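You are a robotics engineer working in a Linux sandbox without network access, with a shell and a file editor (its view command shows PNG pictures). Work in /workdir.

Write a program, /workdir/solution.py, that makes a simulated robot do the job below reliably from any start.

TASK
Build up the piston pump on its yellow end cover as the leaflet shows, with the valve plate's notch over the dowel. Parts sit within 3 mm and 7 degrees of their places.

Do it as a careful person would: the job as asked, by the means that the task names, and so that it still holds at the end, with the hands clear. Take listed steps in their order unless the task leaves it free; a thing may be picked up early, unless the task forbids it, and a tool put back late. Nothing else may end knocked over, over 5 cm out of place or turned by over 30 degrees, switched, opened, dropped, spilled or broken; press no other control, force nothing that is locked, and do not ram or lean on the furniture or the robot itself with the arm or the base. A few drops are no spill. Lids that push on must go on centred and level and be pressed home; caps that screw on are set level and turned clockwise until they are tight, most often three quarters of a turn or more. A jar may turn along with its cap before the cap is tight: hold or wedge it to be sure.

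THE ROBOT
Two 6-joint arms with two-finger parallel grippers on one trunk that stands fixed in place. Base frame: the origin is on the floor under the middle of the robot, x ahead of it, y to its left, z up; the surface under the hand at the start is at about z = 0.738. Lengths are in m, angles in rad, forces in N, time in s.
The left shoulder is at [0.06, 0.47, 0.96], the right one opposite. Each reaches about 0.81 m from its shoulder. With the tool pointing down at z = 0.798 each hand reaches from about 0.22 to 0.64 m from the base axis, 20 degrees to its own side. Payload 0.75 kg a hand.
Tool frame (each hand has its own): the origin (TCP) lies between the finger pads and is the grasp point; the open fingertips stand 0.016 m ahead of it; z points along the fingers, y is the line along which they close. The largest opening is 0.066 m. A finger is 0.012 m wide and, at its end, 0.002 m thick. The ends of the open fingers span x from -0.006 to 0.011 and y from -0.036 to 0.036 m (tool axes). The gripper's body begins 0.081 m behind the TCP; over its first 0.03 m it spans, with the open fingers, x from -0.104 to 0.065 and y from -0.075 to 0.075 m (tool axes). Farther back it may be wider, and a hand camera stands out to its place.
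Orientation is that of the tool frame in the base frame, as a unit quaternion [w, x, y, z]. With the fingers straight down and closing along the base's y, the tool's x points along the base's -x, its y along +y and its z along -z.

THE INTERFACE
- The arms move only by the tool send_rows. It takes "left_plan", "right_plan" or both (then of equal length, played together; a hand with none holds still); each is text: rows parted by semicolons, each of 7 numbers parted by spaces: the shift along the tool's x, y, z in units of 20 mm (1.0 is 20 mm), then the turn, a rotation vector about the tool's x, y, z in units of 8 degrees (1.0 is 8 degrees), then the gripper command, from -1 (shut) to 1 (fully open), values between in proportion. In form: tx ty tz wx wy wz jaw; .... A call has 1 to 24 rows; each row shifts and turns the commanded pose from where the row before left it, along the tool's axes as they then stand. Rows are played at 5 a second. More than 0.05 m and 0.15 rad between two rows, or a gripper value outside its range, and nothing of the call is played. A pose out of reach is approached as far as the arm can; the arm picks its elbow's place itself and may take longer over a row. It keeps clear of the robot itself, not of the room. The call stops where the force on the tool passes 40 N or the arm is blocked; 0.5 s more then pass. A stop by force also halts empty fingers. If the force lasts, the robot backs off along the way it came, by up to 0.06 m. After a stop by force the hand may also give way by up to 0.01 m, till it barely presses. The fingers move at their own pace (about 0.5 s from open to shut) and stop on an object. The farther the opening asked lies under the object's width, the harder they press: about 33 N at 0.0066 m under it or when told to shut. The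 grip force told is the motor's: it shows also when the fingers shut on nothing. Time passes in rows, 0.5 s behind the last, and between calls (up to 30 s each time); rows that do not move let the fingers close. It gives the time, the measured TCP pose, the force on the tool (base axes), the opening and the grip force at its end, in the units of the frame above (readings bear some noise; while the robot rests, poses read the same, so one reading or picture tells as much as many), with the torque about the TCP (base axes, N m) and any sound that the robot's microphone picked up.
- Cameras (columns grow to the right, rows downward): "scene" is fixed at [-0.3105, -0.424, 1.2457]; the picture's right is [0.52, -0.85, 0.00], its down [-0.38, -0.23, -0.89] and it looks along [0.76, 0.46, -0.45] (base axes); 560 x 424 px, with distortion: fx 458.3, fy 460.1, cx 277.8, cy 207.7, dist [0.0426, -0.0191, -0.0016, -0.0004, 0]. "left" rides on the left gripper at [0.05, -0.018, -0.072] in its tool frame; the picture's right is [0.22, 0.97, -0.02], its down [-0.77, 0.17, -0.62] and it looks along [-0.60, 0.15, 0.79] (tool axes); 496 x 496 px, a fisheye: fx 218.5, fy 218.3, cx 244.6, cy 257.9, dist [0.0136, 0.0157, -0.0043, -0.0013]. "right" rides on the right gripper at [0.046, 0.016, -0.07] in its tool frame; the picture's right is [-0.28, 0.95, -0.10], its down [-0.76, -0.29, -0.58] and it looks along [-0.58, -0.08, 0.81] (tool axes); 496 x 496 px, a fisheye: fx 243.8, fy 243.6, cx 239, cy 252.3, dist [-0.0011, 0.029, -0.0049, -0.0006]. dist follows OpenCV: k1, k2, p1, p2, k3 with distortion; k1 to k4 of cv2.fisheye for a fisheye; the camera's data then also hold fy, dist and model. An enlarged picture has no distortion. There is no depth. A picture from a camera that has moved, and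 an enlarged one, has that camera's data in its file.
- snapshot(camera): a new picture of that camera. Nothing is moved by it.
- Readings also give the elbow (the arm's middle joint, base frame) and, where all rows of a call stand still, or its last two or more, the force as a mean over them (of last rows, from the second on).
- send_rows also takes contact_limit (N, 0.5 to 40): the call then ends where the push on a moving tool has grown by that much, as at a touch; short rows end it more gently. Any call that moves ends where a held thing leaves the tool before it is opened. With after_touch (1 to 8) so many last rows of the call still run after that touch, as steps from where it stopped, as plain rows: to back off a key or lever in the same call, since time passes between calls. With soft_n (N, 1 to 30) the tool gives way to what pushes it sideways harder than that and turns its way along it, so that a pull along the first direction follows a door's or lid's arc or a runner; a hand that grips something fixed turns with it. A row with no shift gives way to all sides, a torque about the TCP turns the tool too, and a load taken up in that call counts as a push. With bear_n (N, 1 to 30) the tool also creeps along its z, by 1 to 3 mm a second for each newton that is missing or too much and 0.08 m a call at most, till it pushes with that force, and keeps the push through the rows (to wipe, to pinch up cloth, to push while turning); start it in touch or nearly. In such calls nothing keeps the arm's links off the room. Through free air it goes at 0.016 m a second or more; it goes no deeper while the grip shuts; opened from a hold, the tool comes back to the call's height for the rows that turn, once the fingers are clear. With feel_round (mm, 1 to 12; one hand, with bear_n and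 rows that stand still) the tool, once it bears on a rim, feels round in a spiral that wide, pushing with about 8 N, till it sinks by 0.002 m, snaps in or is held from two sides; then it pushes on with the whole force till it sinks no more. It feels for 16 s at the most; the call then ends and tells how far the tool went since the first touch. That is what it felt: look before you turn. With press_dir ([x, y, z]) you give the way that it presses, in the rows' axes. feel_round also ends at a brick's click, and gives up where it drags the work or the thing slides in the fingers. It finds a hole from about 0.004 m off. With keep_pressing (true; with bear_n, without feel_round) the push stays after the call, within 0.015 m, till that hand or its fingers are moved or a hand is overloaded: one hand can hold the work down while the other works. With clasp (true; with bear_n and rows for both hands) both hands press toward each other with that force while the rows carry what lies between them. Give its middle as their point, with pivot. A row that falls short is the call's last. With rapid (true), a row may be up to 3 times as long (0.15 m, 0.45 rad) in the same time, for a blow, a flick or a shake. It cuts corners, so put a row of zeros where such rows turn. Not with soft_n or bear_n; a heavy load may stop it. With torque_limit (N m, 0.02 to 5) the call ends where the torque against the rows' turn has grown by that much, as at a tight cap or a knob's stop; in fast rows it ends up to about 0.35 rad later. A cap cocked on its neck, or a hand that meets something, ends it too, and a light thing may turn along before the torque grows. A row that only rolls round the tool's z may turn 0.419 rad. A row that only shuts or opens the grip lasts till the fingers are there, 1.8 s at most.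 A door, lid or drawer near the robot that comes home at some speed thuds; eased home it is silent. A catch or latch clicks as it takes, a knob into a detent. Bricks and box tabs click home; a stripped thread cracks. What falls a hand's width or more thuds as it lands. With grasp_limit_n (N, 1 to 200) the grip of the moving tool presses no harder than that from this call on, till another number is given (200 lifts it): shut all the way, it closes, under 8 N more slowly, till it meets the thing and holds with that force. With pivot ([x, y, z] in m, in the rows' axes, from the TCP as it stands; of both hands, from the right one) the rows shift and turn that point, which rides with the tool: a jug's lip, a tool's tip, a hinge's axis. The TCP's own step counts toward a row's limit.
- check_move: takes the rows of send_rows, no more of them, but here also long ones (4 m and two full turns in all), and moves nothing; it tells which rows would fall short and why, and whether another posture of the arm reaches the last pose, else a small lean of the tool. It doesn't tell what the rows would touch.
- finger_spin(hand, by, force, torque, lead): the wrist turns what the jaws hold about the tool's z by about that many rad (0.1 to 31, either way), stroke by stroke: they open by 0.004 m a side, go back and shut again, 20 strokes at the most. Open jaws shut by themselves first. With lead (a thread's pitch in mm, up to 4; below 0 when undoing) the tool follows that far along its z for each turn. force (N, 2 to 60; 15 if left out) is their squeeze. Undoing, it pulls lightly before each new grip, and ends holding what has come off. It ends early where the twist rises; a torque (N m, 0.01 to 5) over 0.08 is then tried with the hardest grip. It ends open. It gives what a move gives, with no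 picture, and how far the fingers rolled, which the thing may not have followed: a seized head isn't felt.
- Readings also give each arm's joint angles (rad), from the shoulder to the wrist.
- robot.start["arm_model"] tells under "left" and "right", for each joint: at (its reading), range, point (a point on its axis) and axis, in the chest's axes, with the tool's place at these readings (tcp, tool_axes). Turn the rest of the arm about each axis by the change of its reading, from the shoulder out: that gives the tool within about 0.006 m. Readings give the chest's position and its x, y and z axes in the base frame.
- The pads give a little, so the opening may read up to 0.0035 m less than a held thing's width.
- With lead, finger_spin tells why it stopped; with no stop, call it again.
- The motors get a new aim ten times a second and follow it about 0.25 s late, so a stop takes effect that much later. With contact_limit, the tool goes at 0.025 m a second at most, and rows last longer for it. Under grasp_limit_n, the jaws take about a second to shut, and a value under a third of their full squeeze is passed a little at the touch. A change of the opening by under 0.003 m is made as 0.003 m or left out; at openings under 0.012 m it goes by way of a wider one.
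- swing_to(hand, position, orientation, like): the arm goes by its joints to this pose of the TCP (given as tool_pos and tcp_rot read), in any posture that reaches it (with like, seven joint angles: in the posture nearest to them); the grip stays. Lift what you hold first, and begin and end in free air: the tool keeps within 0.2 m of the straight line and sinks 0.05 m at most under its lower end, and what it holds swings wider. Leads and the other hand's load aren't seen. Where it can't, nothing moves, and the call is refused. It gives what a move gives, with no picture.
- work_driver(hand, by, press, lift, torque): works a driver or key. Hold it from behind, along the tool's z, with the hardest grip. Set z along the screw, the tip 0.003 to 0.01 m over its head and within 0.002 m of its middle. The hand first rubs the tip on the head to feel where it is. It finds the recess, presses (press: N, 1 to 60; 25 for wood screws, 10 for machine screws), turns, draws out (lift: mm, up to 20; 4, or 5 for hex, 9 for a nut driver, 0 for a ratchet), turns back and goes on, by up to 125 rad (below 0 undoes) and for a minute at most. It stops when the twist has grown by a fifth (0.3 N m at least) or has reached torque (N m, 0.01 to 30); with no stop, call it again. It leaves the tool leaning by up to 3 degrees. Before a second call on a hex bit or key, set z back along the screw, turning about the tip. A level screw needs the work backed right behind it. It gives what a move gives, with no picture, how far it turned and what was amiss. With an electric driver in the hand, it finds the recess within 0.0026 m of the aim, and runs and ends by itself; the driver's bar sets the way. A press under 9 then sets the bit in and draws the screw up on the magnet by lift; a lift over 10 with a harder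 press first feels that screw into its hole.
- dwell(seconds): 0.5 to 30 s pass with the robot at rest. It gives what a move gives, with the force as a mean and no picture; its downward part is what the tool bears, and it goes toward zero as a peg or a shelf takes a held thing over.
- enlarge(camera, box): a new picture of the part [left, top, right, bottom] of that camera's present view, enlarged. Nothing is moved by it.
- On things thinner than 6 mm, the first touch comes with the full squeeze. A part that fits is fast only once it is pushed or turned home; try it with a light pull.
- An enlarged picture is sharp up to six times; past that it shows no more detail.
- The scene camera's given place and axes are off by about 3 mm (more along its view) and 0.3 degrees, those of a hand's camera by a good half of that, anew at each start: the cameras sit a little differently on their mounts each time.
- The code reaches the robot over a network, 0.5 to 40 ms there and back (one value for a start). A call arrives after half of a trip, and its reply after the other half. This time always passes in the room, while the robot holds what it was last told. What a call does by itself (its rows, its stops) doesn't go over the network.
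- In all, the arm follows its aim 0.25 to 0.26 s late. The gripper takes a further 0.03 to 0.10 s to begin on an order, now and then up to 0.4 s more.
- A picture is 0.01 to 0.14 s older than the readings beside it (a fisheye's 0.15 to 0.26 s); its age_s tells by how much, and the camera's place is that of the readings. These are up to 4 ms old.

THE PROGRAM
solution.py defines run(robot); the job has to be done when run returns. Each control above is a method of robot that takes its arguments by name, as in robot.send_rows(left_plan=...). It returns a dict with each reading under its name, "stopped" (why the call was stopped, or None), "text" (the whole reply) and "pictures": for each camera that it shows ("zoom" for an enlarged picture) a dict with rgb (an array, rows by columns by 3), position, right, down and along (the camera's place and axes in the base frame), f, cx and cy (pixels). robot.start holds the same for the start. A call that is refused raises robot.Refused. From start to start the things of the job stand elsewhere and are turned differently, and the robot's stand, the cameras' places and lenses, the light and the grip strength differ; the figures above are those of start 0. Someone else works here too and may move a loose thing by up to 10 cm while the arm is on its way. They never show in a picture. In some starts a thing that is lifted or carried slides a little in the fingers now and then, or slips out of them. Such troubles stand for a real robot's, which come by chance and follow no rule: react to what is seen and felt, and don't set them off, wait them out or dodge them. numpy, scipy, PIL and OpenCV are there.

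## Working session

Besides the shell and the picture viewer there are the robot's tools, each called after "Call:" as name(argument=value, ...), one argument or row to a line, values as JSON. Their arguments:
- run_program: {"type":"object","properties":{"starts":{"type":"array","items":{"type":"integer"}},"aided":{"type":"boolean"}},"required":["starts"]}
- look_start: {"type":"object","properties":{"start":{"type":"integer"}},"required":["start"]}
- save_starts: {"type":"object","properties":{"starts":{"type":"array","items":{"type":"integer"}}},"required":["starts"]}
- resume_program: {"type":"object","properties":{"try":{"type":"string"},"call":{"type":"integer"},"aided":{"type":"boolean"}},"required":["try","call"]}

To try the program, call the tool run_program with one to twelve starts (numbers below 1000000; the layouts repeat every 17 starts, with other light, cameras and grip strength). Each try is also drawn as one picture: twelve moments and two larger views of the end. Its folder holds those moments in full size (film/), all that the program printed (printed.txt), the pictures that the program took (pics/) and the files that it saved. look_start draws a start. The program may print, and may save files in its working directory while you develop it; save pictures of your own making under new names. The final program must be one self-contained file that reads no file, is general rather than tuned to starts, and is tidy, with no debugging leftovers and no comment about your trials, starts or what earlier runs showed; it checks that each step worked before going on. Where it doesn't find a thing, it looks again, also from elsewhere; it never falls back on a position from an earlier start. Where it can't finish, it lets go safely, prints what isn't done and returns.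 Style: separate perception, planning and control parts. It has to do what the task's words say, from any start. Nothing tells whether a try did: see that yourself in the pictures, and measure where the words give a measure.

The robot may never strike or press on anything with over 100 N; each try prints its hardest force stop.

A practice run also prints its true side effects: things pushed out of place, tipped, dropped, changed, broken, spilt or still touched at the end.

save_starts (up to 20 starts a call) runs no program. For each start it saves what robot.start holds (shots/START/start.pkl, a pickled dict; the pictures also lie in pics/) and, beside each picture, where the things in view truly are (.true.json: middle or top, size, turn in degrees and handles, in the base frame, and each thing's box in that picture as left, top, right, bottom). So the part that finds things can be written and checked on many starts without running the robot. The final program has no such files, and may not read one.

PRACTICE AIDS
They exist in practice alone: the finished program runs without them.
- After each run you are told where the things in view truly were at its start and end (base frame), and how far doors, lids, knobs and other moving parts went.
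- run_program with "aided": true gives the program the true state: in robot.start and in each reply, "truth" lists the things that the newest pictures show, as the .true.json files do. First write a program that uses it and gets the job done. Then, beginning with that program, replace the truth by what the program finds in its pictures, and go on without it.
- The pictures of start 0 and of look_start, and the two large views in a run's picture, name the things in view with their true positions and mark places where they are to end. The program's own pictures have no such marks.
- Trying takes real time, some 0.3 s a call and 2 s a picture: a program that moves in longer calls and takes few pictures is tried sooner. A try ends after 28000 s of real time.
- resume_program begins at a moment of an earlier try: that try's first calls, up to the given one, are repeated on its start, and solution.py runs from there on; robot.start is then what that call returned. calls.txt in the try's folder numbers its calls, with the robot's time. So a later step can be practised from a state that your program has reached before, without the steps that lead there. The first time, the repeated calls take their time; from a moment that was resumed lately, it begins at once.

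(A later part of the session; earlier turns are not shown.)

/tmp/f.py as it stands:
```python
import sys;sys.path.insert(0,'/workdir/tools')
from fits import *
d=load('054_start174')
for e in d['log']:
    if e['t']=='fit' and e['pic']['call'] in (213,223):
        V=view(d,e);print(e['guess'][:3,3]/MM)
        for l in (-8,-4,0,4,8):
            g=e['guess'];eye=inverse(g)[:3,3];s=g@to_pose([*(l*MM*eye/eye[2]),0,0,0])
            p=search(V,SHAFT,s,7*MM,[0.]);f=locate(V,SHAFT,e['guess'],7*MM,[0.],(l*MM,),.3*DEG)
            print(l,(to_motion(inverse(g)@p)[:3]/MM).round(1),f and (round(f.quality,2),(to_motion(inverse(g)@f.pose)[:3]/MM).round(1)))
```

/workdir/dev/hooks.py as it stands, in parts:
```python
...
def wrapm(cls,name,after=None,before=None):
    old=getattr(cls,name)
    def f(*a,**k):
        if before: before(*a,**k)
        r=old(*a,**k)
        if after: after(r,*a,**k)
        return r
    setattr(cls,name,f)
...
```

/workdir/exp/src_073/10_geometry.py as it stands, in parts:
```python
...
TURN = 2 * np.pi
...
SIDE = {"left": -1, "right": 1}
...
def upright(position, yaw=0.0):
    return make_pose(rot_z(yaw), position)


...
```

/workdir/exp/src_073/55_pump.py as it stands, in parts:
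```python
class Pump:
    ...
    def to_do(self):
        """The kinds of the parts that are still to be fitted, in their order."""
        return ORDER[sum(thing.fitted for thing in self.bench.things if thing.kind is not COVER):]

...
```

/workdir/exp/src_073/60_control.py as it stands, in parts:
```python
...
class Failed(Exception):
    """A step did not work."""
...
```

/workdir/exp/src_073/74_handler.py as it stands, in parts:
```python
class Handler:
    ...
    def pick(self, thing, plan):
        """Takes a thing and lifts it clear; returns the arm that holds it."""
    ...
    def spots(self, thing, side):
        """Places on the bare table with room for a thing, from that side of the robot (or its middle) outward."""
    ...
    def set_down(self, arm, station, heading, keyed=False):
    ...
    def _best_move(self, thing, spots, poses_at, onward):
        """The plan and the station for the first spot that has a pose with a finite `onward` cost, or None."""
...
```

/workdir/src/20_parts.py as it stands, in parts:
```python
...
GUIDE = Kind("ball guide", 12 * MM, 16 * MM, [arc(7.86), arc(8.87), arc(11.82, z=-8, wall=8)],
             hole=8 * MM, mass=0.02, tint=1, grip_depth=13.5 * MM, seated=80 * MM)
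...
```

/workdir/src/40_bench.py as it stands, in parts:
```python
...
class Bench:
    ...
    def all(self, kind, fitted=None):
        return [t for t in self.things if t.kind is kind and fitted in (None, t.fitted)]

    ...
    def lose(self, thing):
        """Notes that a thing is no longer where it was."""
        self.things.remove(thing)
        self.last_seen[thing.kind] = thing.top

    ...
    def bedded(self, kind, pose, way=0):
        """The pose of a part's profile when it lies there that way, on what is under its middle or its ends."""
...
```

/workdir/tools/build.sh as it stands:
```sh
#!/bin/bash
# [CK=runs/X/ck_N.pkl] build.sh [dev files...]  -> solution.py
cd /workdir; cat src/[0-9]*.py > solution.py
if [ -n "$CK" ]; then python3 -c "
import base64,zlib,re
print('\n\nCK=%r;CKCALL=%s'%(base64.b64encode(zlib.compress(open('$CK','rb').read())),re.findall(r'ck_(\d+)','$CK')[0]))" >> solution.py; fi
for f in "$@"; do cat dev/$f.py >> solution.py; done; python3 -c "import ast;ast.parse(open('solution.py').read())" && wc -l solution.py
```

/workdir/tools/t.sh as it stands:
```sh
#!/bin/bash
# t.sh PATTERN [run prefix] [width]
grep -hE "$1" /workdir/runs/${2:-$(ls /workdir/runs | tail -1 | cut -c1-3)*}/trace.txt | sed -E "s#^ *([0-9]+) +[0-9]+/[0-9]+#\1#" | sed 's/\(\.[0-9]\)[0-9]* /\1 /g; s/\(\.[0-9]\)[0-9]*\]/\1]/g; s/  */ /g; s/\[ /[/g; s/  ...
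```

Call:
resume_program(
  try="073_start260",
  call=514,
  aided=true,
)

```text
start 260: the program ran to its end; ended at 777 s after 75 calls; force stops 0; side effects: none; picture: runs/074_start260/film.png
truly, at the start (base frame, m): valve plate middle [0.325, 0.175, 0.766], turned -170.0 degrees; cylinder barrel middle [0.34, -0.086, 0.766], turned -158.0 degrees; barrel spring middle [0.569, 0.177, 0.75], turned -95.0 degrees; ball guide middle [0.386, 0.387, 0.761], turned -169.0 degrees; retainer plate middle [0.319, 0.264, 0.764], turned 117.0 degrees; drive shaft middle [0.534, -0.327, 0.813], turned -52.0 degrees; thrust plate middle [0.315, 0.351, 0.767], turned -155.0 degrees; pump piston middle [0.401, -0.271, 0.771], turned 53.0 degrees; pump piston middle [0.326, -0.292, 0.771], turned 10.0 degrees; pump piston middle [0.357, -0.329, 0.771], turned 136.0 degrees; pump piston middle [0.414, -0.376, 0.771], turned -3.0 degrees; pump piston middle [0.403, -0.148, 0.771], turned 180.0 degrees; pump piston middle [0.53, -0.243, 0.775], turned -157.0 degrees; pump piston middle [0.68, -0.278, 0.771], turned 122.0 degrees; pump end cover middle [0.483, -0.006, 0.763], turned -80.0 degrees; parts board middle [0.368, 0.266, 0.754], turned -87.0 degrees
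truly, at the end (base frame, m): valve plate middle [0.483, -0.006, 0.78], turned -80.0 degrees; cylinder barrel middle [0.483, -0.006, 0.806], turned 125.0 degrees; barrel spring middle [0.482, -0.006, 0.834], turned 75.0 degrees; ball guide middle [0.483, -0.006, 0.848], turned -130.0 degrees; retainer plate middle [0.319, 0.264, 0.764], turned 117.0 degrees; drive shaft middle [0.483, -0.006, 0.819], turned -40.0 degrees; thrust plate middle [0.315, 0.351, 0.767], turned -155.0 degrees; pump piston middle [0.401, -0.271, 0.771], turned 53.0 degrees; pump piston middle [0.326, -0.292, 0.771], turned 10.0 degrees; pump piston middle [0.357, -0.329, 0.771], turned 136.0 degrees; pump piston middle [0.414, -0.376, 0.771], turned -3.0 degrees; pump piston middle [0.403, -0.148, 0.771], turned 180.0 degrees; pump piston middle [0.531, -0.243, 0.775], turned -157.0 degrees; pump piston middle [0.68, -0.278, 0.771], turned 122.0 degrees; pump end cover middle [0.483, -0.006, 0.763], turned -80.0 degrees; leaflet middle [0.729, 0.028, 0.877], turned -81.0 degrees
Trying again: resumed
~~~^^
  File "solution.py", line 2880, in f
    if before: before(*a,**k)
               ~~~~~~^^^^^^^^
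  File "solution.py", line 2968, in _upto
    if j.pump.to_do()[0] is RETAINER: raise Hopeless('enough')
                                      ^^^^^^^^^^^^^^^^^^^^^^^^
<run_path>.Hopeless: enough
```

```bash
cd /workdir; tools/t.sh "LYING.*True|PICK|SETDOWN|TROUBLE|HELD|SITS|open|LOWER|CHECK" '074*' 150 | head -70
```

```text
514 TROUBLE resumed
514 CHECKPOINT rk ball guide
519 open 66.0 -> 65.9
525 open 66.0 -> 65.9
529 CHECKPOINT ck ball guide
529 PICK ball guide [571.4 102.3 758.0] left lean 33 head -61 -> -64 cost 1.5 real 200 cpu 2
532 open 37.0 -> 37.0
536 open 37.0 -> 37.0
549 LOWER 0.8 f 1.1 -> 2.4
550 open 21.0 -> 22.9
551 open 0.0 -> 22.5
558 HELD ball guide True [-0.0 0.0 -0.0] [-1.0 0.0 0.6] tilt 0.2 M 0.10
563 HELD ball guide True [-0.0 0.1 -0.0] [-0.0 -0.0 0.0] tilt 0.3 M 0.06
570 LOWER -0.3 f -0.1 -> 1.3
579 LOWER 0.7 f 1.3 -> 2.0
580 open 32.0 -> 32.3
585 open 66.0 -> 65.9
589 SITS ball guide [0.0 -0.0 -0.7] 0.0
589 TROUBLE enough
```

```bash
cd /workdir && cat > dev/x_tip.py <<'EOF'
TIP=[1]
def _tipit(j):
    if j.pump.to_do()[0] is GUIDE and TIP:
        TIP.pop();b,h=j.bench,j.handler;t=b.all(GUIDE)[0]
        for way in (0,1):
            plan,there=h._best_move(t,h.spots(t,SIDE['left']),lambda s:[b.bedded(GUIDE,upright(s,y),way)@GUIDE.from_profile for y in np.arange(12)*TURN/12],lambda st:0.)
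            h.set_down(h.pick(t,plan),there,plan.place_heading)
        b.lose(t);raise Failed('tipped on purpose')
wrapm(Job,'fit_next',before=_tipit)
EOF
CK=runs/074_start260/ck_529.pkl tools/build.sh hooks resume x_tip x_upto
```

```text
2978 solution.py
```

Call:
resume_program(
  try="074_start260",
  call=529,
  aided=true,
)

```text
start 260: the program ran to its end; ended at 1179 s after 328 calls; force stops 0; side effects: none; picture: runs/075_start260/film.png
truly, at the start (base frame, m): valve plate middle [0.325, 0.175, 0.766], turned -170.0 degrees; cylinder barrel middle [0.34, -0.086, 0.766], turned -158.0 degrees; barrel spring middle [0.569, 0.177, 0.75], turned -95.0 degrees; ball guide middle [0.386, 0.387, 0.761], turned -169.0 degrees; retainer plate middle [0.319, 0.264, 0.764], turned 117.0 degrees; drive shaft middle [0.534, -0.327, 0.813], turned -52.0 degrees; thrust plate middle [0.315, 0.351, 0.767], turned -155.0 degrees; pump piston middle [0.401, -0.271, 0.771], turned 53.0 degrees; pump piston middle [0.326, -0.292, 0.771], turned 10.0 degrees; pump piston middle [0.357, -0.329, 0.771], turned 136.0 degrees; pump piston middle [0.414, -0.376, 0.771], turned -3.0 degrees; pump piston middle [0.403, -0.148, 0.771], turned 180.0 degrees; pump piston middle [0.53, -0.243, 0.775], turned -157.0 degrees; pump piston middle [0.68, -0.278, 0.771], turned 122.0 degrees; pump end cover middle [0.483, -0.006, 0.763], turned -80.0 degrees; parts board middle [0.368, 0.266, 0.754], turned -87.0 degrees
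truly, at the end (base frame, m): valve plate middle [0.483, -0.006, 0.78], turned -80.0 degrees; cylinder barrel middle [0.483, -0.006, 0.806], turned 125.0 degrees; barrel spring middle [0.482, -0.006, 0.834], turned 76.0 degrees; ball guide middle [0.483, -0.006, 0.848], turned -124.0 degrees; retainer plate middle [0.319, 0.264, 0.764], turned 117.0 degrees; drive shaft middle [0.483, -0.006, 0.819], turned -40.0 degrees; thrust plate middle [0.315, 0.351, 0.767], turned -155.0 degrees; pump piston middle [0.401, -0.271, 0.771], turned 53.0 degrees; pump piston middle [0.326, -0.292, 0.771], turned 10.0 degrees; pump piston middle [0.357, -0.329, 0.771], turned 136.0 degrees; pump piston middle [0.414, -0.376, 0.771], turned -3.0 degrees; pump piston middle [0.403, -0.148, 0.771], turned 180.0 degrees; pump piston middle [0.531, -0.243, 0.775], turned -157.0 degrees; pump piston middle [0.68, -0.278, 0.771], turned 122.0 degrees; pump end cover middle [0.483, -0.006, 0.763], turned -80.0 degrees; leaflet middle [0.729, 0.028, 0.877], turned -81.0 degrees
Trying again: tipped on purpose
Trying again: stopped in row 5 (left hand): the held thing left the tool; the commanded pose is now the measured one
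~~~^^
  File "solution.py", line 2880, in f
    if before: before(*a,**k)
               ~~~~~~^^^^^^^^
  File "solution.py", line 2977, in _upto
    if j.pump.to_do()[0] is RETAINER: raise Hopeless('enough')
                                      ^^^^^^^^^^^^^^^^^^^^^^^^
<run_path>.Hopeless: enough
```

```bash
cd /workdir; tools/t.sh "LYING.*True|PICK|SETDOWN|TROUBLE|HELD|SITS|open|LOWER|CHECK" '075*' 150 | head -90
```

```text
529 PICK ball guide [571.4 102.3 758.0] left lean 39 head -11 -> 30 cost 1.9 real 18 cpu 1
531 open 37.0 -> 37.0
535 open 37.0 -> 37.0
550 LOWER 1.3 f 2.9 -> 4.7
551 open 21.0 -> 22.9
552 open 0.0 -> 22.5
555 SETDOWN left ball guide [316.9 44. 754.0]
560 HELD ball guide True [-0.2 -0.1 -0.2] [0.6 0.0 -0.1] tilt 89.9 M 0.10
568 LOWER 1.5 f 2.7 -> 7.0
569 open 37.0 -> 37.0
570 PICK ball guide [317.1 42.7 754.2] left lean -80 head -150 -> -150 cost 1.1 real 69 cpu 2
575 open 31.0 -> 31.1
577 LYING ball guide True [318.0 44.2 753.7] [0.8 0.4 0.]
579 open 31.0 -> 31.1
581 LYING ball guide True [318.2 44.2 753.7] [0.8 0.4 0.]
588 LOWER -0.2 f 1.5 -> 1.9
589 open 21.0 -> 22.9
590 open 0.0 -> 22.5
593 SETDOWN left ball guide [316.4 43.7 750.9]
595 HELD ball guide False [0. 0. 0.] [0. 0. 0.] tilt 110.8 M 0.06
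602 LOWER 5.6 f 1.3 -> 10.3
603 open 31.0 -> 30.4
604 TROUBLE tipped on purpose
604 CHECKPOINT rk ball guide
608 open 66.0 -> 65.9
614 open 66.0 -> 65.9
627 open 66.0 -> 65.9
634 LYING ball guide True [315.5 42.1 751.4] [0.8 0.4 -0.3]
634 CHECKPOINT ck ball guide
634 PICK ball guide [315.5 42.1 751.4] left lean 110 head 31 -> 60 cost 0.9 real 162 cpu 26
636 open 31.0 -> 31.1
638 LYING ball guide True [315.5 41.8 750.9] [0.8 0.4 -0.3]
640 open 31.0 -> 31.1
642 LYING ball guide True [315.4 41.8 750.8] [0.8 0.4 -0.3]
648 LOWER 0.6 f 2.7 -> 2.3
649 open 21.0 -> 22.7
650 open 0.0 -> 22.3
653 SETDOWN left ball guide [314. 46.9 753.8]
655 HELD ball guide False [0. 0. 0.] [0. 0. 0.] tilt 90.3 M 0.10
662 LOWER 1.5 f 1.8 -> 7.9
663 open 31.0 -> 30.2
664 PICK ball guide [314.3 47.2 753.9] left lean -51 head -120 -> 25 cost 2.7 real 202 cpu 29
667 open 31.0 -> 30.7
669 LYING ball guide True [316.4 45.6 753.7] [0.5 0.8 0.]
671 open 31.0 -> 30.7
673 LYING ball guide True [316.2 45.9 753.7] [0.5 0.8 -0.]
679 LOWER 0.4 f 1.8 -> 1.1
680 open 21.0 -> 22.7
681 open 0.0 -> 22.3
684 SETDOWN left ball guide [310. 40. 757.8]
688 TROUBLE stopped in row 5 (left hand): the held thing left the tool; the commanded pose is now the measured one
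688 CHECKPOINT rk ball guide
694 open 66.0 -> 65.9
699 open 66.0 -> 65.9
712 open 66.0 -> 65.9
715 LYING ball guide True [299.4 41.7 751.2] [-0.9 -0.1 -0.3]
715 CHECKPOINT ck ball guide
715 PICK ball guide [299.4 41.7 751.2] left lean 117 head -174 -> -90 cost 0.7 real 303 cpu 49
718 open 31.0 -> 31.1
720 LYING ball guide True [299.6 41.5 750.8] [-0.9 -0.1 -0.3]
722 open 31.0 -> 31.1
725 LYING ball guide True [299.6 41.6 750.8] [-0.9 -0.1 -0.3]
732 LOWER -0.8 f 2.1 -> 1.8
733 open 21.0 -> 22.7
734 open 0.0 -> 22.3
737 SETDOWN left ball guide [330. -28. 753.7]
741 HELD ball guide False [0. 0. 0.] [0. 0. 0.] tilt 89.8 M 0.07
748 LOWER 1.8 f 1.6 -> 6.3
749 open 31.0 -> 31.3
750 PICK ball guide [331.8 -28.9 754.5] right lean -46 head 91 -> 111 cost 2.3 real 357 cpu 52
756 open 31.0 -> 31.1
758 LYING ball guide True [332.2 -27.3 753.7] [0.0 -1. -0.]
760 open 31.0 -> 31.1
762 LYING ball guide True [332.0 -27.8 753.7] [0.0 -1. -0.]
774 LOWER 0.2 f 1.9 -> 2.0
775 open 21.0 -> 22.9
776 open 0.0 -> 22.5
779 SETDOWN right ball guide [310. -100. 757.7]
783 HELD ball guide False [0. 0. 0.] [0. 0. 0.] tilt 0.1 M 0.11
791 LOWER 2.0 f 2.0 -> 6.4
792 open 31.0 -> 30.9
793 PICK ball guide [310.4 -98.3 758.5] left lean 33 head -91 -> -64 cost 1.2 real 429 cpu 56
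799 open 37.0 -> 37.4
803 open 37.0 -> 37.4
815 LOWER 1.2 f 1.8 -> 8.8
816 open 21.0 -> 22.9
817 open 0.0 -> 22.5
825 HELD ball guide True [-0.0 -0.0 -0.0] [0.1 0.1 -0.1] tilt 0.6 M 0.06
831 HELD ball guide True [-0.0 0.0 -0.0] [-0.0 -0.0 0.1] tilt 0.3 M 0.08
843 LOWER 0.1 f 0.3 -> 0.7
```

```bash
cd /workdir && tools/build.sh && python3 tools/lint.py; awk 'length>120' solution.py; sed -n 1,40p solution.py; grep -n "open(\|pickle\|truth\|print(" solution.py; cp solution.py solution_076_final.py; rm -rf exp/src_076; cp -r src exp/src_076
```

```text
2851 solution.py
undefined top self
unused ['run']
unknown attrs {'from_matrix', 'as_matrix', 'heappop', 'as_quat', 'heappush', 'Refused', 'cache', 'from_quat'}
long []
"""Build up the rotating group of an axial piston pump on its end cover.

The parts go on in the leaflet's order: valve plate, drive shaft, cylinder barrel, spring, ball
guide, retainer plate, seven pistons, thrust plate.

Geometry     rigid motions, the arms' kinematics and the shapes of the hand and the parts.
Perception   finds parts by fitting their edges in the hand cameras' pictures, and learns from
             the same fits how far the hands truly lie from their readings.
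Planning     chooses hands, grips and paths that are within reach and clear of everything.
Control      drives the soft arms along those paths and closes the loop on their readings.
Job          looks, picks, fits and checks, one part after the other.
"""
import functools
import heapq
import itertools
from contextlib import suppress
from copy import copy
from dataclasses import dataclass, replace

import cv2
import numpy as np
from scipy.spatial.transform import Rotation

# ------------------------------------------------------------------------------------------------
# Geometry
# ------------------------------------------------------------------------------------------------

MM = 1e-3
DEG = np.pi / 180
TURN = 2 * np.pi
UP = np.array([0.0, 0.0, 1.0])
SIDE = {"left": -1, "right": 1}
OTHER = {"left": "right", "right": "left"}
norm = np.linalg.norm


def rot_x(angle):
    c, s = np.cos(angle), np.sin(angle)
    return np.array([[1, 0, 0], [0, c, -s], [0, s, c]])

2830:                print(f"Trying again: {trouble}")
2843:        print("The pump is built up.")
2845:        print(f"Stopping, as {trouble}. Not fitted: {', '.join(kind.name for kind in job.pump.to_do())}.")
2851:            print(f"The hands are not clear yet: {trouble}")
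```

Call:
run_program(
  starts=[264,265,266,267,268,269,272,273,274,275,276,277],
)

```text
start 264: the program ran to its end; ended at 1558 s after 1366 calls; force stops 0; side effects: none; picture: runs/076_start264/film.png
truly, at the start (base frame, m): valve plate middle [0.495, 0.188, 0.769], turned 166.0 degrees; cylinder barrel middle [0.689, 0.288, 0.769], turned 88.0 degrees; barrel spring middle [0.392, 0.213, 0.753], turned 169.0 degrees; ball guide middle [0.568, 0.149, 0.764], turned 152.0 degrees; retainer plate middle [0.51, 0.276, 0.767], turned 69.0 degrees; drive shaft middle [0.431, -0.325, 0.816], turned -148.0 degrees; thrust plate middle [0.524, 0.362, 0.77], turned 117.0 degrees; pump piston middle [0.403, -0.008, 0.774], turned -46.0 degrees; pump piston middle [0.35, -0.073, 0.774], turned 174.0 degrees; pump piston middle [0.322, -0.31, 0.774], turned -142.0 degrees; pump piston middle [0.371, -0.391, 0.774], turned 62.0 degrees; pump piston middle [0.522, -0.16, 0.774], turned -172.0 degrees; pump piston middle [0.631, -0.262, 0.774], turned 136.0 degrees; pump piston middle [0.521, -0.208, 0.774], turned 68.0 degrees; piston block middle [0.421, -0.258, 0.762], turned -103.0 degrees; pump end cover middle [0.526, 0.005, 0.766], turned -105.0 degrees
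truly, at the end (base frame, m): valve plate middle [0.526, 0.005, 0.783], turned -106.0 degrees; cylinder barrel middle [0.526, 0.006, 0.809], turned 102.0 degrees; barrel spring middle [0.526, 0.006, 0.837], turned -171.0 degrees; ball guide middle [0.525, 0.006, 0.851], turned 177.0 degrees; retainer plate middle [0.526, 0.006, 0.853], turned 50.0 degrees; drive shaft middle [0.525, 0.006, 0.822], turned -171.0 degrees; thrust plate middle [0.524, 0.006, 0.866], turned 105.0 degrees; pump piston middle [0.534, -0.012, 0.834], turned -20.0 degrees; pump piston middle [0.507, 0.002, 0.833], turned 67.0 degrees; pump piston middle [0.541, 0.017, 0.834], turned -12.0 degrees; pump piston middle [0.517, -0.012, 0.833], turned -28.0 degrees; pump piston middle [0.511, 0.018, 0.834], turned 60.0 degrees; pump piston middle [0.526, 0.025, 0.834], turned -33.0 degrees; pump piston middle [0.545, 0.001, 0.834], turned 143.0 degrees; piston block middle [0.421, -0.256, 0.762], turned -103.0 degrees; parts board middle [0.555, 0.267, 0.757], turned -100.0 degrees
Trying again: stopped in row 7 (right hand): the held thing left the tool; the commanded pose is now the measured one
The pump is built up.

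start 265: the program ran to its end; ended at 1359 s after 1256 calls; force stops 0; side effects: none; picture: runs/076_start265/film.png
truly, at the start (base frame, m): valve plate middle [0.421, 0.117, 0.756], turned -126.0 degrees; cylinder barrel middle [0.51, 0.175, 0.765], turned -136.0 degrees; barrel spring middle [0.26, 0.115, 0.74], turned 5.0 degrees; ball guide middle [0.485, 0.323, 0.751], turned -91.0 degrees; retainer plate middle [0.394, 0.201, 0.754], turned 88.0 degrees; drive shaft middle [0.483, -0.364, 0.803], turned 89.0 degrees; thrust plate middle [0.368, 0.285, 0.757], turned 46.0 degrees; pump piston middle [0.322, -0.054, 0.761], turned -8.0 degrees; pump piston middle [0.334, -0.238, 0.761], turned -27.0 degrees; pump piston middle [0.333, -0.352, 0.761], turned 163.0 degrees; pump piston middle [0.478, -0.458, 0.761], turned 119.0 degrees; pump piston middle [0.523, -0.142, 0.761], turned -19.0 degrees; pump piston middle [0.427, -0.188, 0.761], turned -143.0 degrees; pump piston middle [0.615, -0.281, 0.761], turned -168.0 degrees; parts board middle [0.441, 0.215, 0.744], turned -73.0 degrees; pump end cover middle [0.466, -0.056, 0.753], turned -72.0 degrees
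truly, at the end (base frame, m): valve plate middle [0.466, -0.057, 0.77], turned -73.0 degrees; cylinder barrel middle [0.466, -0.057, 0.796], turned -73.0 degrees; barrel spring middle [0.466, -0.058, 0.823], turned 72.0 degrees; ball guide middle [0.466, -0.057, 0.837], turned -4.0 degrees; retainer plate middle [0.466, -0.057, 0.84], turned 133.0 degrees; drive shaft middle [0.466, -0.057, 0.809], turned 83.0 degrees; thrust plate middle [0.465, -0.057, 0.853], turned 45.0 degrees; pump piston middle [0.452, -0.071, 0.82], turned -67.0 degrees; pump piston middle [0.467, -0.077, 0.82], turned 175.0 degrees; pump piston middle [0.447, -0.054, 0.82], turned 75.0 degrees; pump piston middle [0.473, -0.039, 0.82], turned 157.0 degrees; pump piston middle [0.456, -0.041, 0.82], turned 91.0 degrees; pump piston middle [0.482, -0.068, 0.82], turned -43.0 degrees; piston block middle [0.449, -0.305, 0.749], turned -83.0 degrees; parts board middle [0.44, 0.215, 0.744], turned -73.0 degrees; pump end cover middle [0.466, -0.057, 0.753], turned -72.0 degrees
The pump is built up.

start 266: the program ran to its end; ended at 1749 s after 1479 calls; force stops 0; side effects: none; picture: runs/076_start266/film.png
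truly, at the start (base frame, m): valve plate middle [0.352, 0.124, 0.757], turned -170.0 degrees; cylinder barrel middle [0.577, 0.126, 0.757], turned 85.0 degrees; barrel spring middle [0.553, 0.224, 0.741], turned -180.0 degrees; ball guide middle [0.32, 0.017, 0.743], turned -100.0 degrees; retainer plate middle [0.339, 0.211, 0.756], turned -70.0 degrees; drive shaft middle [0.397, -0.289, 0.804], turned 139.0 degrees; thrust plate middle [0.323, 0.298, 0.758], turned 137.0 degrees; pump piston middle [0.375, -0.087, 0.763], turned 31.0 degrees; pump piston middle [0.354, -0.201, 0.767], turned 149.0 degrees; pump piston middle [0.443, -0.352, 0.763], turned -116.0 degrees; pump piston middle [0.559, -0.412, 0.763], turned 162.0 degrees; pump piston middle [0.573, -0.029, 0.763], turned -28.0 degrees; pump piston middle [0.637, -0.079, 0.763], turned -142.0 degrees; pump piston middle [0.6, -0.185, 0.763], turned -67.0 degrees; piston block middle [0.377, -0.224, 0.75], turned -95.0 degrees; parts board middle [0.385, 0.219, 0.746], turned -81.0 degrees
truly, at the end (base frame, m): valve plate middle [0.473, -0.039, 0.771], turned -91.0 degrees; cylinder barrel middle [0.472, -0.039, 0.797], turned 107.0 degrees; barrel spring middle [0.472, -0.039, 0.825], turned 179.0 degrees; ball guide middle [0.472, -0.039, 0.839], turned -72.0 degrees; retainer plate middle [0.472, -0.039, 0.842], turned 4.0 degrees; drive shaft middle [0.473, -0.039, 0.81], turned 52.0 degrees; thrust plate middle [0.324, 0.298, 0.758], turned 137.0 degrees; pump piston middle [0.492, -0.043, 0.822], turned 116.0 degrees; pump piston middle [0.487, -0.026, 0.822], turned -80.0 degrees; pump piston middle [0.471, -0.02, 0.822], turned 88.0 degrees; pump piston middle [0.482, -0.056, 0.822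], turned -116.0 degrees; pump piston middle [0.454, -0.045, 0.822], turned -89.0 degrees; pump piston middle [0.648, -0.053, 0.742], turned 129.0 degrees; pump piston middle [0.456, -0.028, 0.822], turned -159.0 degrees; piston block middle [0.379, -0.223, 0.75], turned -94.0 degrees; parts board middle [0.385, 0.219, 0.746], turned -81.0 degrees
Trying again: the ball guide is no longer where it was
Trying again: stopped in row 7 (right hand): the held thing left the tool; the commanded pose is now the measured one
Trying again: stopped in row 1 (right hand): the held thing left the tool; the commanded pose is now the measured one
Trying again: the piston is out of reach
Trying again: the piston is out of reach
Trying again: the piston is out of reach
Trying again: the piston is out of reach
Trying again: the piston is out of reach
Trying again: the piston is out of reach
Trying again: the piston is out of reach
Stopping, as the piston is out of reach. Not fitted: piston, thrust plate.

start 267: the program ran to its end; ended at 1439 s after 1316 calls; force stops 0; side effects: none; picture: runs/076_start267/film.png
truly, at the start (base frame, m): valve plate middle [0.494, 0.344, 0.77], turned 134.0 degrees; cylinder barrel middle [0.351, -0.022, 0.77], turned 12.0 degrees; barrel spring middle [0.581, 0.144, 0.763], turned 172.0 degrees; ball guide middle [0.351, 0.229, 0.756], turned -80.0 degrees; retainer plate middle [0.519, 0.17, 0.769], turned 98.0 degrees; drive shaft middle [0.506, -0.371, 0.817], turned -135.0 degrees; thrust plate middle [0.506, 0.257, 0.771], turned -68.0 degrees; pump piston middle [0.342, -0.105, 0.776], turned 109.0 degrees; pump piston middle [0.401, -0.105, 0.776], turned -124.0 degrees; pump piston middle [0.454, -0.332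, 0.78], turned -39.0 degrees; pump piston middle [0.383, -0.337, 0.776], turned -147.0 degrees; pump piston middle [0.58, -0.082, 0.776], turned 161.0 degrees; pump piston middle [0.559, -0.147, 0.776], turned 10.0 degrees; pump piston middle [0.503, -0.329, 0.78], turned -29.0 degrees; parts board middle [0.554, 0.264, 0.759], turned -82.0 degrees; pump end cover middle [0.501, -0.009, 0.768], turned -91.0 degrees
truly, at the end (base frame, m): valve plate middle [0.501, -0.008, 0.784], turned -92.0 degrees; cylinder barrel middle [0.501, -0.009, 0.81], turned 12.0 degrees; barrel spring middle [0.502, -0.009, 0.838], turned -163.0 degrees; ball guide middle [0.501, -0.01, 0.852], turned -13.0 degrees; retainer plate middle [0.501, -0.009, 0.855], turned 116.0 degrees; drive shaft middle [0.501, -0.009, 0.823], turned -129.0 degrees; thrust plate middle [0.501, -0.009, 0.868], turned -109.0 degrees; pump piston middle [0.497, -0.028, 0.835], turned -39.0 degrees; pump piston middle [0.484, -0.001, 0.835], turned 98.0 degrees; pump piston middle [0.521, -0.01, 0.835], turned -100.0 degrees; pump piston middle [0.513, -0.025, 0.835], turned 69.0 degrees; pump piston middle [0.484, -0.018, 0.835], turned -79.0 degrees; piston block middle [0.479, -0.31, 0.763], turned -87.0 degrees; parts board middle [0.557, 0.263, 0.759], turned -81.0 degrees
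Trying again: the retainer plate sits tight on its spigot
The pump is built up.

start 268: the program ran to its end; ended at 1355 s after 1240 calls; force stops 0; side effects: none; picture: runs/076_start268/film.png
truly, at the start (base frame, m): valve plate middle [0.358, 0.211, 0.769], turned -28.0 degrees; cylinder barrel middle [0.306, 0.038, 0.769], turned -32.0 degrees; barrel spring middle [0.604, 0.123, 0.753], turned 81.0 degrees; ball guide middle [0.403, 0.125, 0.755], turned 173.0 degrees; retainer plate middle [0.367, 0.3, 0.767], turned -122.0 degrees; drive shaft middle [0.381, -0.288, 0.816], turned 109.0 degrees; thrust plate middle [0.378, 0.386, 0.77], turned 157.0 degrees; pump piston middle [0.286, -0.173, 0.774], turned -104.0 degrees; pump piston middle [0.343, -0.198, 0.778], turned 12.0 degrees; pump piston middle [0.262, -0.21, 0.774], turned 33.0 degrees; pump piston middle [0.303, -0.367, 0.774], turned -36.0 degrees; pump piston middle [0.531, -0.12, 0.774], turned 140.0 degrees; pump piston middle [0.393, -0.205, 0.778], turned 135.0 degrees; pump piston middle [0.523, -0.259, 0.774], turned 53.0 degrees; parts board middle [0.416, 0.293, 0.757], turned -97.0 degrees; piston block middle [0.365, -0.222, 0.762], turned -98.0 degrees
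truly, at the end (base frame, m): valve plate middle [0.437, 0.018, 0.783], turned -101.0 degrees; cylinder barrel middle [0.436, 0.017, 0.809], turned 56.0 degrees; barrel spring middle [0.435, 0.017, 0.837], turned 116.0 degrees; ball guide middle [0.435, 0.017, 0.851], turned -138.0 degrees; retainer plate middle [0.436, 0.016, 0.853], turned -99.0 degrees; drive shaft middle [0.436, 0.017, 0.822], turned 117.0 degrees; thrust plate middle [0.436, 0.017, 0.866], turned 121.0 degrees; pump piston middle [0.42, 0.028, 0.834], turned 124.0 degrees; pump piston middle [0.417, 0.011, 0.834], turned -58.0 degrees; pump piston middle [0.434, 0.036, 0.833], turned -168.0 degrees; pump piston middle [0.445, 0.0, 0.834], turned -154.0 degrees; pump piston middle [0.45, 0.03, 0.833], turned -100.0 degrees; pump piston middle [0.455, 0.014, 0.834], turned 142.0 degrees; parts board middle [0.416, 0.295, 0.757], turned -97.0 degrees; piston block middle [0.369, -0.221, 0.762], turned -98.0 degrees; pump end cover middle [0.436, 0.017, 0.766], turned -100.0 degrees
The pump is built up.

start 269: the program ran to its end; ended at 1486 s after 1361 calls; force stops 0; side effects: none; picture: runs/076_start269/film.png
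truly, at the start (base frame, m): valve plate middle [0.354, 0.099, 0.755], turned 105.0 degrees; cylinder barrel middle [0.332, -0.113, 0.755], turned -101.0 degrees; barrel spring middle [0.415, 0.127, 0.748], turned 5.0 degrees; ball guide middle [0.591, 0.284, 0.741], turned 67.0 degrees; retainer plate middle [0.359, 0.186, 0.754], turned 82.0 degrees; drive shaft middle [0.486, -0.352, 0.802], turned -131.0 degrees; thrust plate middle [0.365, 0.275, 0.756], turned 46.0 degrees; pump piston middle [0.328, -0.242, 0.761], turned 97.0 degrees; pump piston middle [0.329, -0.334, 0.761], turned 79.0 degrees; pump piston middle [0.351, -0.287, 0.761], turned 5.0 degrees; pump piston middle [0.345, -0.422, 0.761], turned -77.0 degrees; pump piston middle [0.415, -0.178, 0.761], turned -154.0 degrees; pump piston middle [0.537, -0.147, 0.761], turned 83.0 degrees; pump piston middle [0.562, -0.26, 0.761], turned -127.0 degrees; pump end cover middle [0.482, -0.041, 0.753], turned -85.0 degrees; parts board middle [0.407, 0.184, 0.744], turned -93.0 degrees
truly, at the end (base frame, m): valve plate middle [0.481, -0.04, 0.769], turned -87.0 degrees; cylinder barrel middle [0.481, -0.04, 0.795], turned -84.0 degrees; barrel spring middle [0.481, -0.04, 0.823], turned 31.0 degrees; ball guide middle [0.481, -0.04, 0.837], turned 106.0 degrees; retainer plate middle [0.48, -0.04, 0.84], turned 172.0 degrees; drive shaft middle [0.481, -0.04, 0.808], turned -145.0 degrees; thrust plate middle [0.481, -0.04, 0.853], turned -22.0 degrees; pump piston middle [0.478, -0.059, 0.82], turned 94.0 degrees; pump piston middle [0.462, -0.033, 0.82], turned -20.0 degrees; pump piston middle [0.464, -0.05, 0.82], turned -43.0 degrees; pump piston middle [0.474, -0.021, 0.82], turned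 154.0 degrees; pump piston middle [0.5, -0.038, 0.82], turned -68.0 degrees; pump piston middle [0.494, -0.054, 0.82], turned 148.0 degrees; pump piston middle [0.491, -0.024, 0.82], turned 38.0 degrees; piston block middle [0.469, -0.285, 0.748], turned -97.0 degrees; parts board middle [0.407, 0.184, 0.744], turned -93.0 degrees
The pump is built up.

start 272: the program ran to its end; ended at 1447 s after 1254 calls; force stops 0; side effects: none; picture: runs/076_start272/film.png
truly, at the start (base frame, m): valve plate middle [0.4, 0.194, 0.764], turned 22.0 degrees; cylinder barrel middle [0.671, 0.183, 0.764], turned -27.0 degrees; barrel spring middle [0.501, 0.265, 0.757], turned 157.0 degrees; ball guide middle [0.595, 0.38, 0.75], turned 25.0 degrees; retainer plate middle [0.38, 0.108, 0.762], turned 76.0 degrees; drive shaft middle [0.417, -0.388, 0.811], turned -79.0 degrees; thrust plate middle [0.421, 0.279, 0.765], turned -1.0 degrees; pump piston middle [0.282, -0.06, 0.769], turned -112.0 degrees; pump piston middle [0.252, -0.28, 0.769], turned -88.0 degrees; pump piston middle [0.362, -0.353, 0.773], turned -48.0 degrees; pump piston middle [0.263, -0.355, 0.769], turned -37.0 degrees; pump piston middle [0.536, -0.181, 0.769], turned -76.0 degrees; pump piston middle [0.397, -0.164, 0.769], turned -95.0 degrees; pump piston middle [0.411, -0.347, 0.773], turned 35.0 degrees; parts board middle [0.447, 0.182, 0.752], turned -104.0 degrees; pump end cover middle [0.456, -0.071, 0.761], turned -121.0 degrees
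truly, at the end (base frame, m): valve plate middle [0.457, -0.07, 0.778], turned -122.0 degrees; cylinder barrel middle [0.456, -0.071, 0.804], turned 33.0 degrees; barrel spring middle [0.457, -0.071, 0.832], turned -160.0 degrees; ball guide middle [0.456, -0.071, 0.846], turned 96.0 degrees; retainer plate middle [0.457, -0.071, 0.848], turned -173.0 degrees; drive shaft middle [0.456, -0.071, 0.817], turned -85.0 degrees; thrust plate middle [0.457, -0.071, 0.861], turned -6.0 degrees; pump piston middle [0.474, -0.064, 0.829], turned -14.0 degrees; pump piston middle [0.436, -0.069, 0.829], turned -111.0 degrees; pump piston middle [0.458, -0.09, 0.828], turned -72.0 degrees; pump piston middle [0.472, -0.081, 0.829], turned 38.0 degrees; pump piston middle [0.462, -0.053, 0.829], turned 70.0 degrees; pump piston middle [0.445, -0.055, 0.829], turned -75.0 degrees; piston block middle [0.386, -0.328, 0.757], turned -81.0 degrees; parts board middle [0.444, 0.181, 0.752], turned -104.0 degrees; pump end cover middle [0.456, -0.071, 0.761], turned -121.0 degrees
Trying again: the retainer plate sits tight on its spigot
The pump is built up.

start 273: the program ran to its end; ended at 1549 s after 1363 calls; force stops 0; side effects: none; picture: runs/076_start273/film.png
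truly, at the start (base frame, m): valve plate middle [0.353, 0.166, 0.757], turned -117.0 degrees; cylinder barrel middle [0.399, 0.404, 0.757], turned -154.0 degrees; barrel spring middle [0.319, -0.126, 0.741], turned 77.0 degrees; ball guide middle [0.537, 0.054, 0.743], turned -9.0 degrees; retainer plate middle [0.359, 0.078, 0.756], turned 94.0 degrees; drive shaft middle [0.488, -0.4, 0.804], turned 135.0 degrees; thrust plate middle [0.346, 0.254, 0.758], turned 71.0 degrees; pump piston middle [0.361, -0.173, 0.763], turned 40.0 degrees; pump piston middle [0.352, -0.249, 0.763], turned -156.0 degrees; pump piston middle [0.323, -0.227, 0.763], turned -110.0 degrees; pump piston middle [0.331, -0.489, 0.763], turned 5.0 degrees; pump piston middle [0.556, -0.164, 0.763], turned 115.0 degrees; pump piston middle [0.502, -0.221, 0.763], turned -159.0 degrees; pump piston middle [0.561, -0.34, 0.763], turned 98.0 degrees; parts board middle [0.4, 0.169, 0.746], turned -86.0 degrees; pump end cover middle [0.453, -0.089, 0.755], turned -130.0 degrees
truly, at the end (base frame, m): valve plate middle [0.453, -0.089, 0.771], turned -131.0 degrees; cylinder barrel middle [0.453, -0.09, 0.797], turned -130.0 degrees; ball guide middle [0.453, -0.09, 0.839], turned 51.0 degrees; retainer plate middle [0.453, -0.09, 0.842], turned 127.0 degrees; drive shaft middle [0.453, -0.089, 0.81], turned 72.0 degrees; thrust plate middle [0.453, -0.089, 0.855], turned 74.0 degrees; pump piston middle [0.472, -0.086, 0.822], turned 128.0 degrees; pump piston middle [0.461, -0.072, 0.822], turned -3.0 degrees; pump piston middle [0.434, -0.085, 0.822], turned 147.0 degrees; pump piston middle [0.444, -0.072, 0.822], turned -114.0 degrees; pump piston middle [0.452, -0.109, 0.822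], turned 138.0 degrees; pump piston middle [0.468, -0.102, 0.822], turned -96.0 degrees; pump piston middle [0.437, -0.102, 0.822], turned 79.0 degrees; piston block middle [0.464, -0.337, 0.75], turned -91.0 degrees; parts board middle [0.4, 0.169, 0.746], turned -86.0 degrees; pump end cover middle [0.452, -0.089, 0.755], turned -130.0 degrees
Trying again: the retainer plate sits tight on its spigot
The pump is built up.

start 274: the program ran to its end; ended at 1525 s after 1322 calls; force stops 0; side effects: none; picture: runs/076_start274/film.png
truly, at the start (base frame, m): valve plate middle [0.36, 0.288, 0.763], turned 90.0 degrees; cylinder barrel middle [0.432, 0.316, 0.772], turned -5.0 degrees; barrel spring middle [0.604, 0.11, 0.747], turned 55.0 degrees; ball guide middle [0.366, -0.057, 0.749], turned 84.0 degrees; retainer plate middle [0.379, 0.114, 0.761], turned -82.0 degrees; drive shaft middle [0.505, -0.367, 0.81], turned -65.0 degrees; thrust plate middle [0.369, 0.201, 0.764], turned -172.0 degrees; pump piston middle [0.543, -0.187, 0.768], turned 102.0 degrees; pump piston middle [0.355, -0.375, 0.768], turned -61.0 degrees; pump piston middle [0.376, -0.282, 0.768], turned 104.0 degrees; pump piston middle [0.412, -0.46, 0.768], turned -44.0 degrees; pump piston middle [0.588, -0.104, 0.768], turned 4.0 degrees; pump piston middle [0.486, -0.182, 0.768], turned -44.0 degrees; pump piston middle [0.564, -0.237, 0.768], turned 59.0 degrees; parts board middle [0.417, 0.206, 0.751], turned -84.0 degrees; pump end cover middle [0.491, -0.068, 0.76], turned -140.0 degrees
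truly, at the end (base frame, m): valve plate middle [0.491, -0.069, 0.777], turned -141.0 degrees; cylinder barrel middle [0.492, -0.069, 0.803], turned 66.0 degrees; barrel spring middle [0.491, -0.07, 0.83], turned 92.0 degrees; ball guide middle [0.491, -0.069, 0.844], turned 128.0 degrees; retainer plate middle [0.492, -0.069, 0.847], turned -37.0 degrees; drive shaft middle [0.491, -0.069, 0.816], turned -126.0 degrees; thrust plate middle [0.491, -0.069, 0.86], turned 169.0 degrees; pump piston middle [0.474, -0.062, 0.827], turned 14.0 degrees; pump piston middle [0.474, -0.079, 0.827], turned -91.0 degrees; pump piston middle [0.511, -0.069, 0.827], turned -152.0 degrees; pump piston middle [0.503, -0.054, 0.827], turned 149.0 degrees; pump piston middle [0.488, -0.089, 0.827], turned 17.0 degrees; pump piston middle [0.504, -0.084, 0.827], turned 3.0 degrees; pump piston middle [0.487, -0.051, 0.827], turned -77.0 degrees; piston block middle [0.477, -0.305, 0.756], turned -89.0 degrees; parts board middle [0.416, 0.205, 0.751], turned -84.0 degrees
Trying again: the spring is not in the fingers
Trying again: the spring is no longer where it was
Trying again: the retainer plate sits tight on its spigot
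The pump is built up.

start 275: the program ran to its end; ended at 1415 s after 1315 calls; force stops 0; side effects: none; picture: runs/076_start275/film.png
truly, at the start (base frame, m): valve plate middle [0.409, 0.213, 0.758], turned 133.0 degrees; cylinder barrel middle [0.534, 0.191, 0.767], turned 143.0 degrees; barrel spring middle [0.335, 0.103, 0.742], turned -169.0 degrees; ball guide middle [0.558, 0.344, 0.753], turned -39.0 degrees; retainer plate middle [0.422, 0.299, 0.756], turned 62.0 degrees; drive shaft middle [0.445, -0.307, 0.805], turned -83.0 degrees; thrust plate middle [0.437, 0.386, 0.759], turned -44.0 degrees; pump piston middle [0.321, -0.093, 0.763], turned 8.0 degrees; pump piston middle [0.411, -0.215, 0.767], turned -136.0 degrees; pump piston middle [0.332, -0.216, 0.763], turned 153.0 degrees; pump piston middle [0.532, -0.364, 0.763], turned -16.0 degrees; pump piston middle [0.552, -0.014, 0.763], turned -3.0 degrees; pump piston middle [0.573, -0.139, 0.763], turned -120.0 degrees; pump piston middle [0.551, -0.233, 0.763], turned 113.0 degrees; pump end cover middle [0.449, 0.012, 0.755], turned -74.0 degrees; parts board middle [0.47, 0.292, 0.746], turned -99.0 degrees
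truly, at the end (base frame, m): valve plate middle [0.449, 0.012, 0.772], turned -75.0 degrees; cylinder barrel middle [0.449, 0.011, 0.798], turned -175.0 degrees; barrel spring middle [0.449, 0.011, 0.825], turned -119.0 degrees; ball guide middle [0.449, 0.011, 0.839], turned -34.0 degrees; retainer plate middle [0.449, 0.011, 0.842], turned 82.0 degrees; drive shaft middle [0.449, 0.011, 0.811], turned -105.0 degrees; thrust plate middle [0.449, 0.012, 0.855], turned -93.0 degrees; pump piston middle [0.43, 0.014, 0.822], turned 141.0 degrees; pump piston middle [0.435, -0.002, 0.822], turned 93.0 degrees; pump piston middle [0.439, 0.028, 0.822], turned -149.0 degrees; pump piston middle [0.451, -0.008, 0.822], turned 11.0 degrees; pump piston middle [0.456, 0.029, 0.822], turned 43.0 degrees; pump piston middle [0.468, 0.017, 0.822], turned -128.0 degrees; parts board middle [0.469, 0.293, 0.746], turned -99.0 degrees; piston block middle [0.433, -0.24, 0.751], turned -100.0 degrees
The pump is built up.

start 276: the program ran to its end; ended at 1337 s after 1246 calls; force stops 0; side effects: none; picture: runs/076_start276/film.png
truly, at the start (base frame, m): valve plate middle [0.405, 0.115, 0.759], turned -148.0 degrees; cylinder barrel middle [0.519, 0.116, 0.768], turned 91.0 degrees; barrel spring middle [0.494, 0.43, 0.743], turned -161.0 degrees; ball guide middle [0.611, 0.325, 0.745], turned 29.0 degrees; retainer plate middle [0.405, 0.203, 0.757], turned -68.0 degrees; drive shaft middle [0.48, -0.335, 0.806], turned -79.0 degrees; thrust plate middle [0.402, 0.291, 0.76], turned -44.0 degrees; pump piston middle [0.329, -0.239, 0.764], turned 6.0 degrees; pump piston middle [0.377, -0.278, 0.764], turned -3.0 degrees; pump piston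 middle [0.355, -0.322, 0.764], turned -56.0 degrees; pump piston middle [0.382, -0.413, 0.764], turned 29.0 degrees; pump piston middle [0.439, -0.137, 0.764], turned -90.0 degrees; pump piston middle [0.56, -0.236, 0.764], turned 149.0 degrees; pump piston middle [0.48, -0.293, 0.768], turned 160.0 degrees; parts board middle [0.451, 0.204, 0.747], turned -89.0 degrees; pump end cover middle [0.484, -0.02, 0.756], turned -73.0 degrees
truly, at the end (base frame, m): valve plate middle [0.484, -0.02, 0.773], turned -74.0 degrees; cylinder barrel middle [0.484, -0.02, 0.799], turned 133.0 degrees; barrel spring middle [0.484, -0.02, 0.827], turned -168.0 degrees; ball guide middle [0.484, -0.02, 0.841], turned 81.0 degrees; retainer plate middle [0.484, -0.02, 0.843], turned -72.0 degrees; drive shaft middle [0.484, -0.02, 0.812], turned -149.0 degrees; thrust plate middle [0.485, -0.019, 0.856], turned -56.0 degrees; pump piston middle [0.486, -0.04, 0.823], turned 3.0 degrees; pump piston middle [0.5, -0.031, 0.824], turned 55.0 degrees; pump piston middle [0.47, -0.034, 0.823], turned -99.0 degrees; pump piston middle [0.465, -0.018, 0.824], turned -38.0 degrees; pump piston middle [0.503, -0.014, 0.824], turned 12.0 degrees; pump piston middle [0.491, -0.002, 0.824], turned -40.0 degrees; pump piston middle [0.474, -0.004, 0.824], turned 15.0 degrees; piston block middle [0.456, -0.271, 0.752], turned -91.0 degrees; parts board middle [0.451, 0.204, 0.747], turned -89.0 degrees
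The pump is built up.

start 277: the program ran to its end; ended at 1368 s after 1263 calls; force stops 0; side effects: none; picture: runs/076_start277/film.png
truly, at the start (base frame, m): valve plate middle [0.325, 0.175, 0.766], turned -170.0 degrees; cylinder barrel middle [0.34, -0.086, 0.766], turned -158.0 degrees; barrel spring middle [0.569, 0.177, 0.75], turned -95.0 degrees; ball guide middle [0.386, 0.387, 0.761], turned -169.0 degrees; retainer plate middle [0.319, 0.264, 0.765], turned 117.0 degrees; drive shaft middle [0.534, -0.327, 0.813], turned -52.0 degrees; thrust plate middle [0.315, 0.351, 0.767], turned -155.0 degrees; pump piston middle [0.401, -0.271, 0.772], turned 53.0 degrees; pump piston middle [0.326, -0.292, 0.772], turned 10.0 degrees; pump piston middle [0.357, -0.329, 0.772], turned 136.0 degrees; pump piston middle [0.414, -0.376, 0.772], turned -3.0 degrees; pump piston middle [0.403, -0.148, 0.772], turned 180.0 degrees; pump piston middle [0.53, -0.243, 0.776], turned -157.0 degrees; pump piston middle [0.68, -0.278, 0.772], turned 122.0 degrees; pump end cover middle [0.483, -0.006, 0.764], turned -80.0 degrees; parts board middle [0.368, 0.266, 0.755], turned -87.0 degrees
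truly, at the end (base frame, m): valve plate middle [0.483, -0.006, 0.78], turned -82.0 degrees; cylinder barrel middle [0.483, -0.007, 0.806], turned 178.0 degrees; barrel spring middle [0.483, -0.007, 0.834], turned -35.0 degrees; ball guide middle [0.483, -0.007, 0.848], turned -121.0 degrees; retainer plate middle [0.483, -0.007, 0.851], turned 179.0 degrees; drive shaft middle [0.483, -0.007, 0.819], turned -114.0 degrees; thrust plate middle [0.483, -0.006, 0.864], turned -149.0 degrees; pump piston middle [0.475, 0.011, 0.831], turned -113.0 degrees; pump piston middle [0.483, -0.026, 0.831], turned -2.0 degrees; pump piston middle [0.467, -0.019, 0.831], turned 94.0 degrees; pump piston middle [0.464, -0.002, 0.831], turned -95.0 degrees; pump piston middle [0.502, -0.003, 0.831], turned -78.0 degrees; pump piston middle [0.498, -0.02, 0.831], turned -89.0 degrees; pump piston middle [0.492, 0.01, 0.831], turned -65.0 degrees; parts board middle [0.368, 0.266, 0.755], turned -87.0 degrees; piston block middle [0.511, -0.266, 0.759], turned -89.0 degrees
The pump is built up.
```

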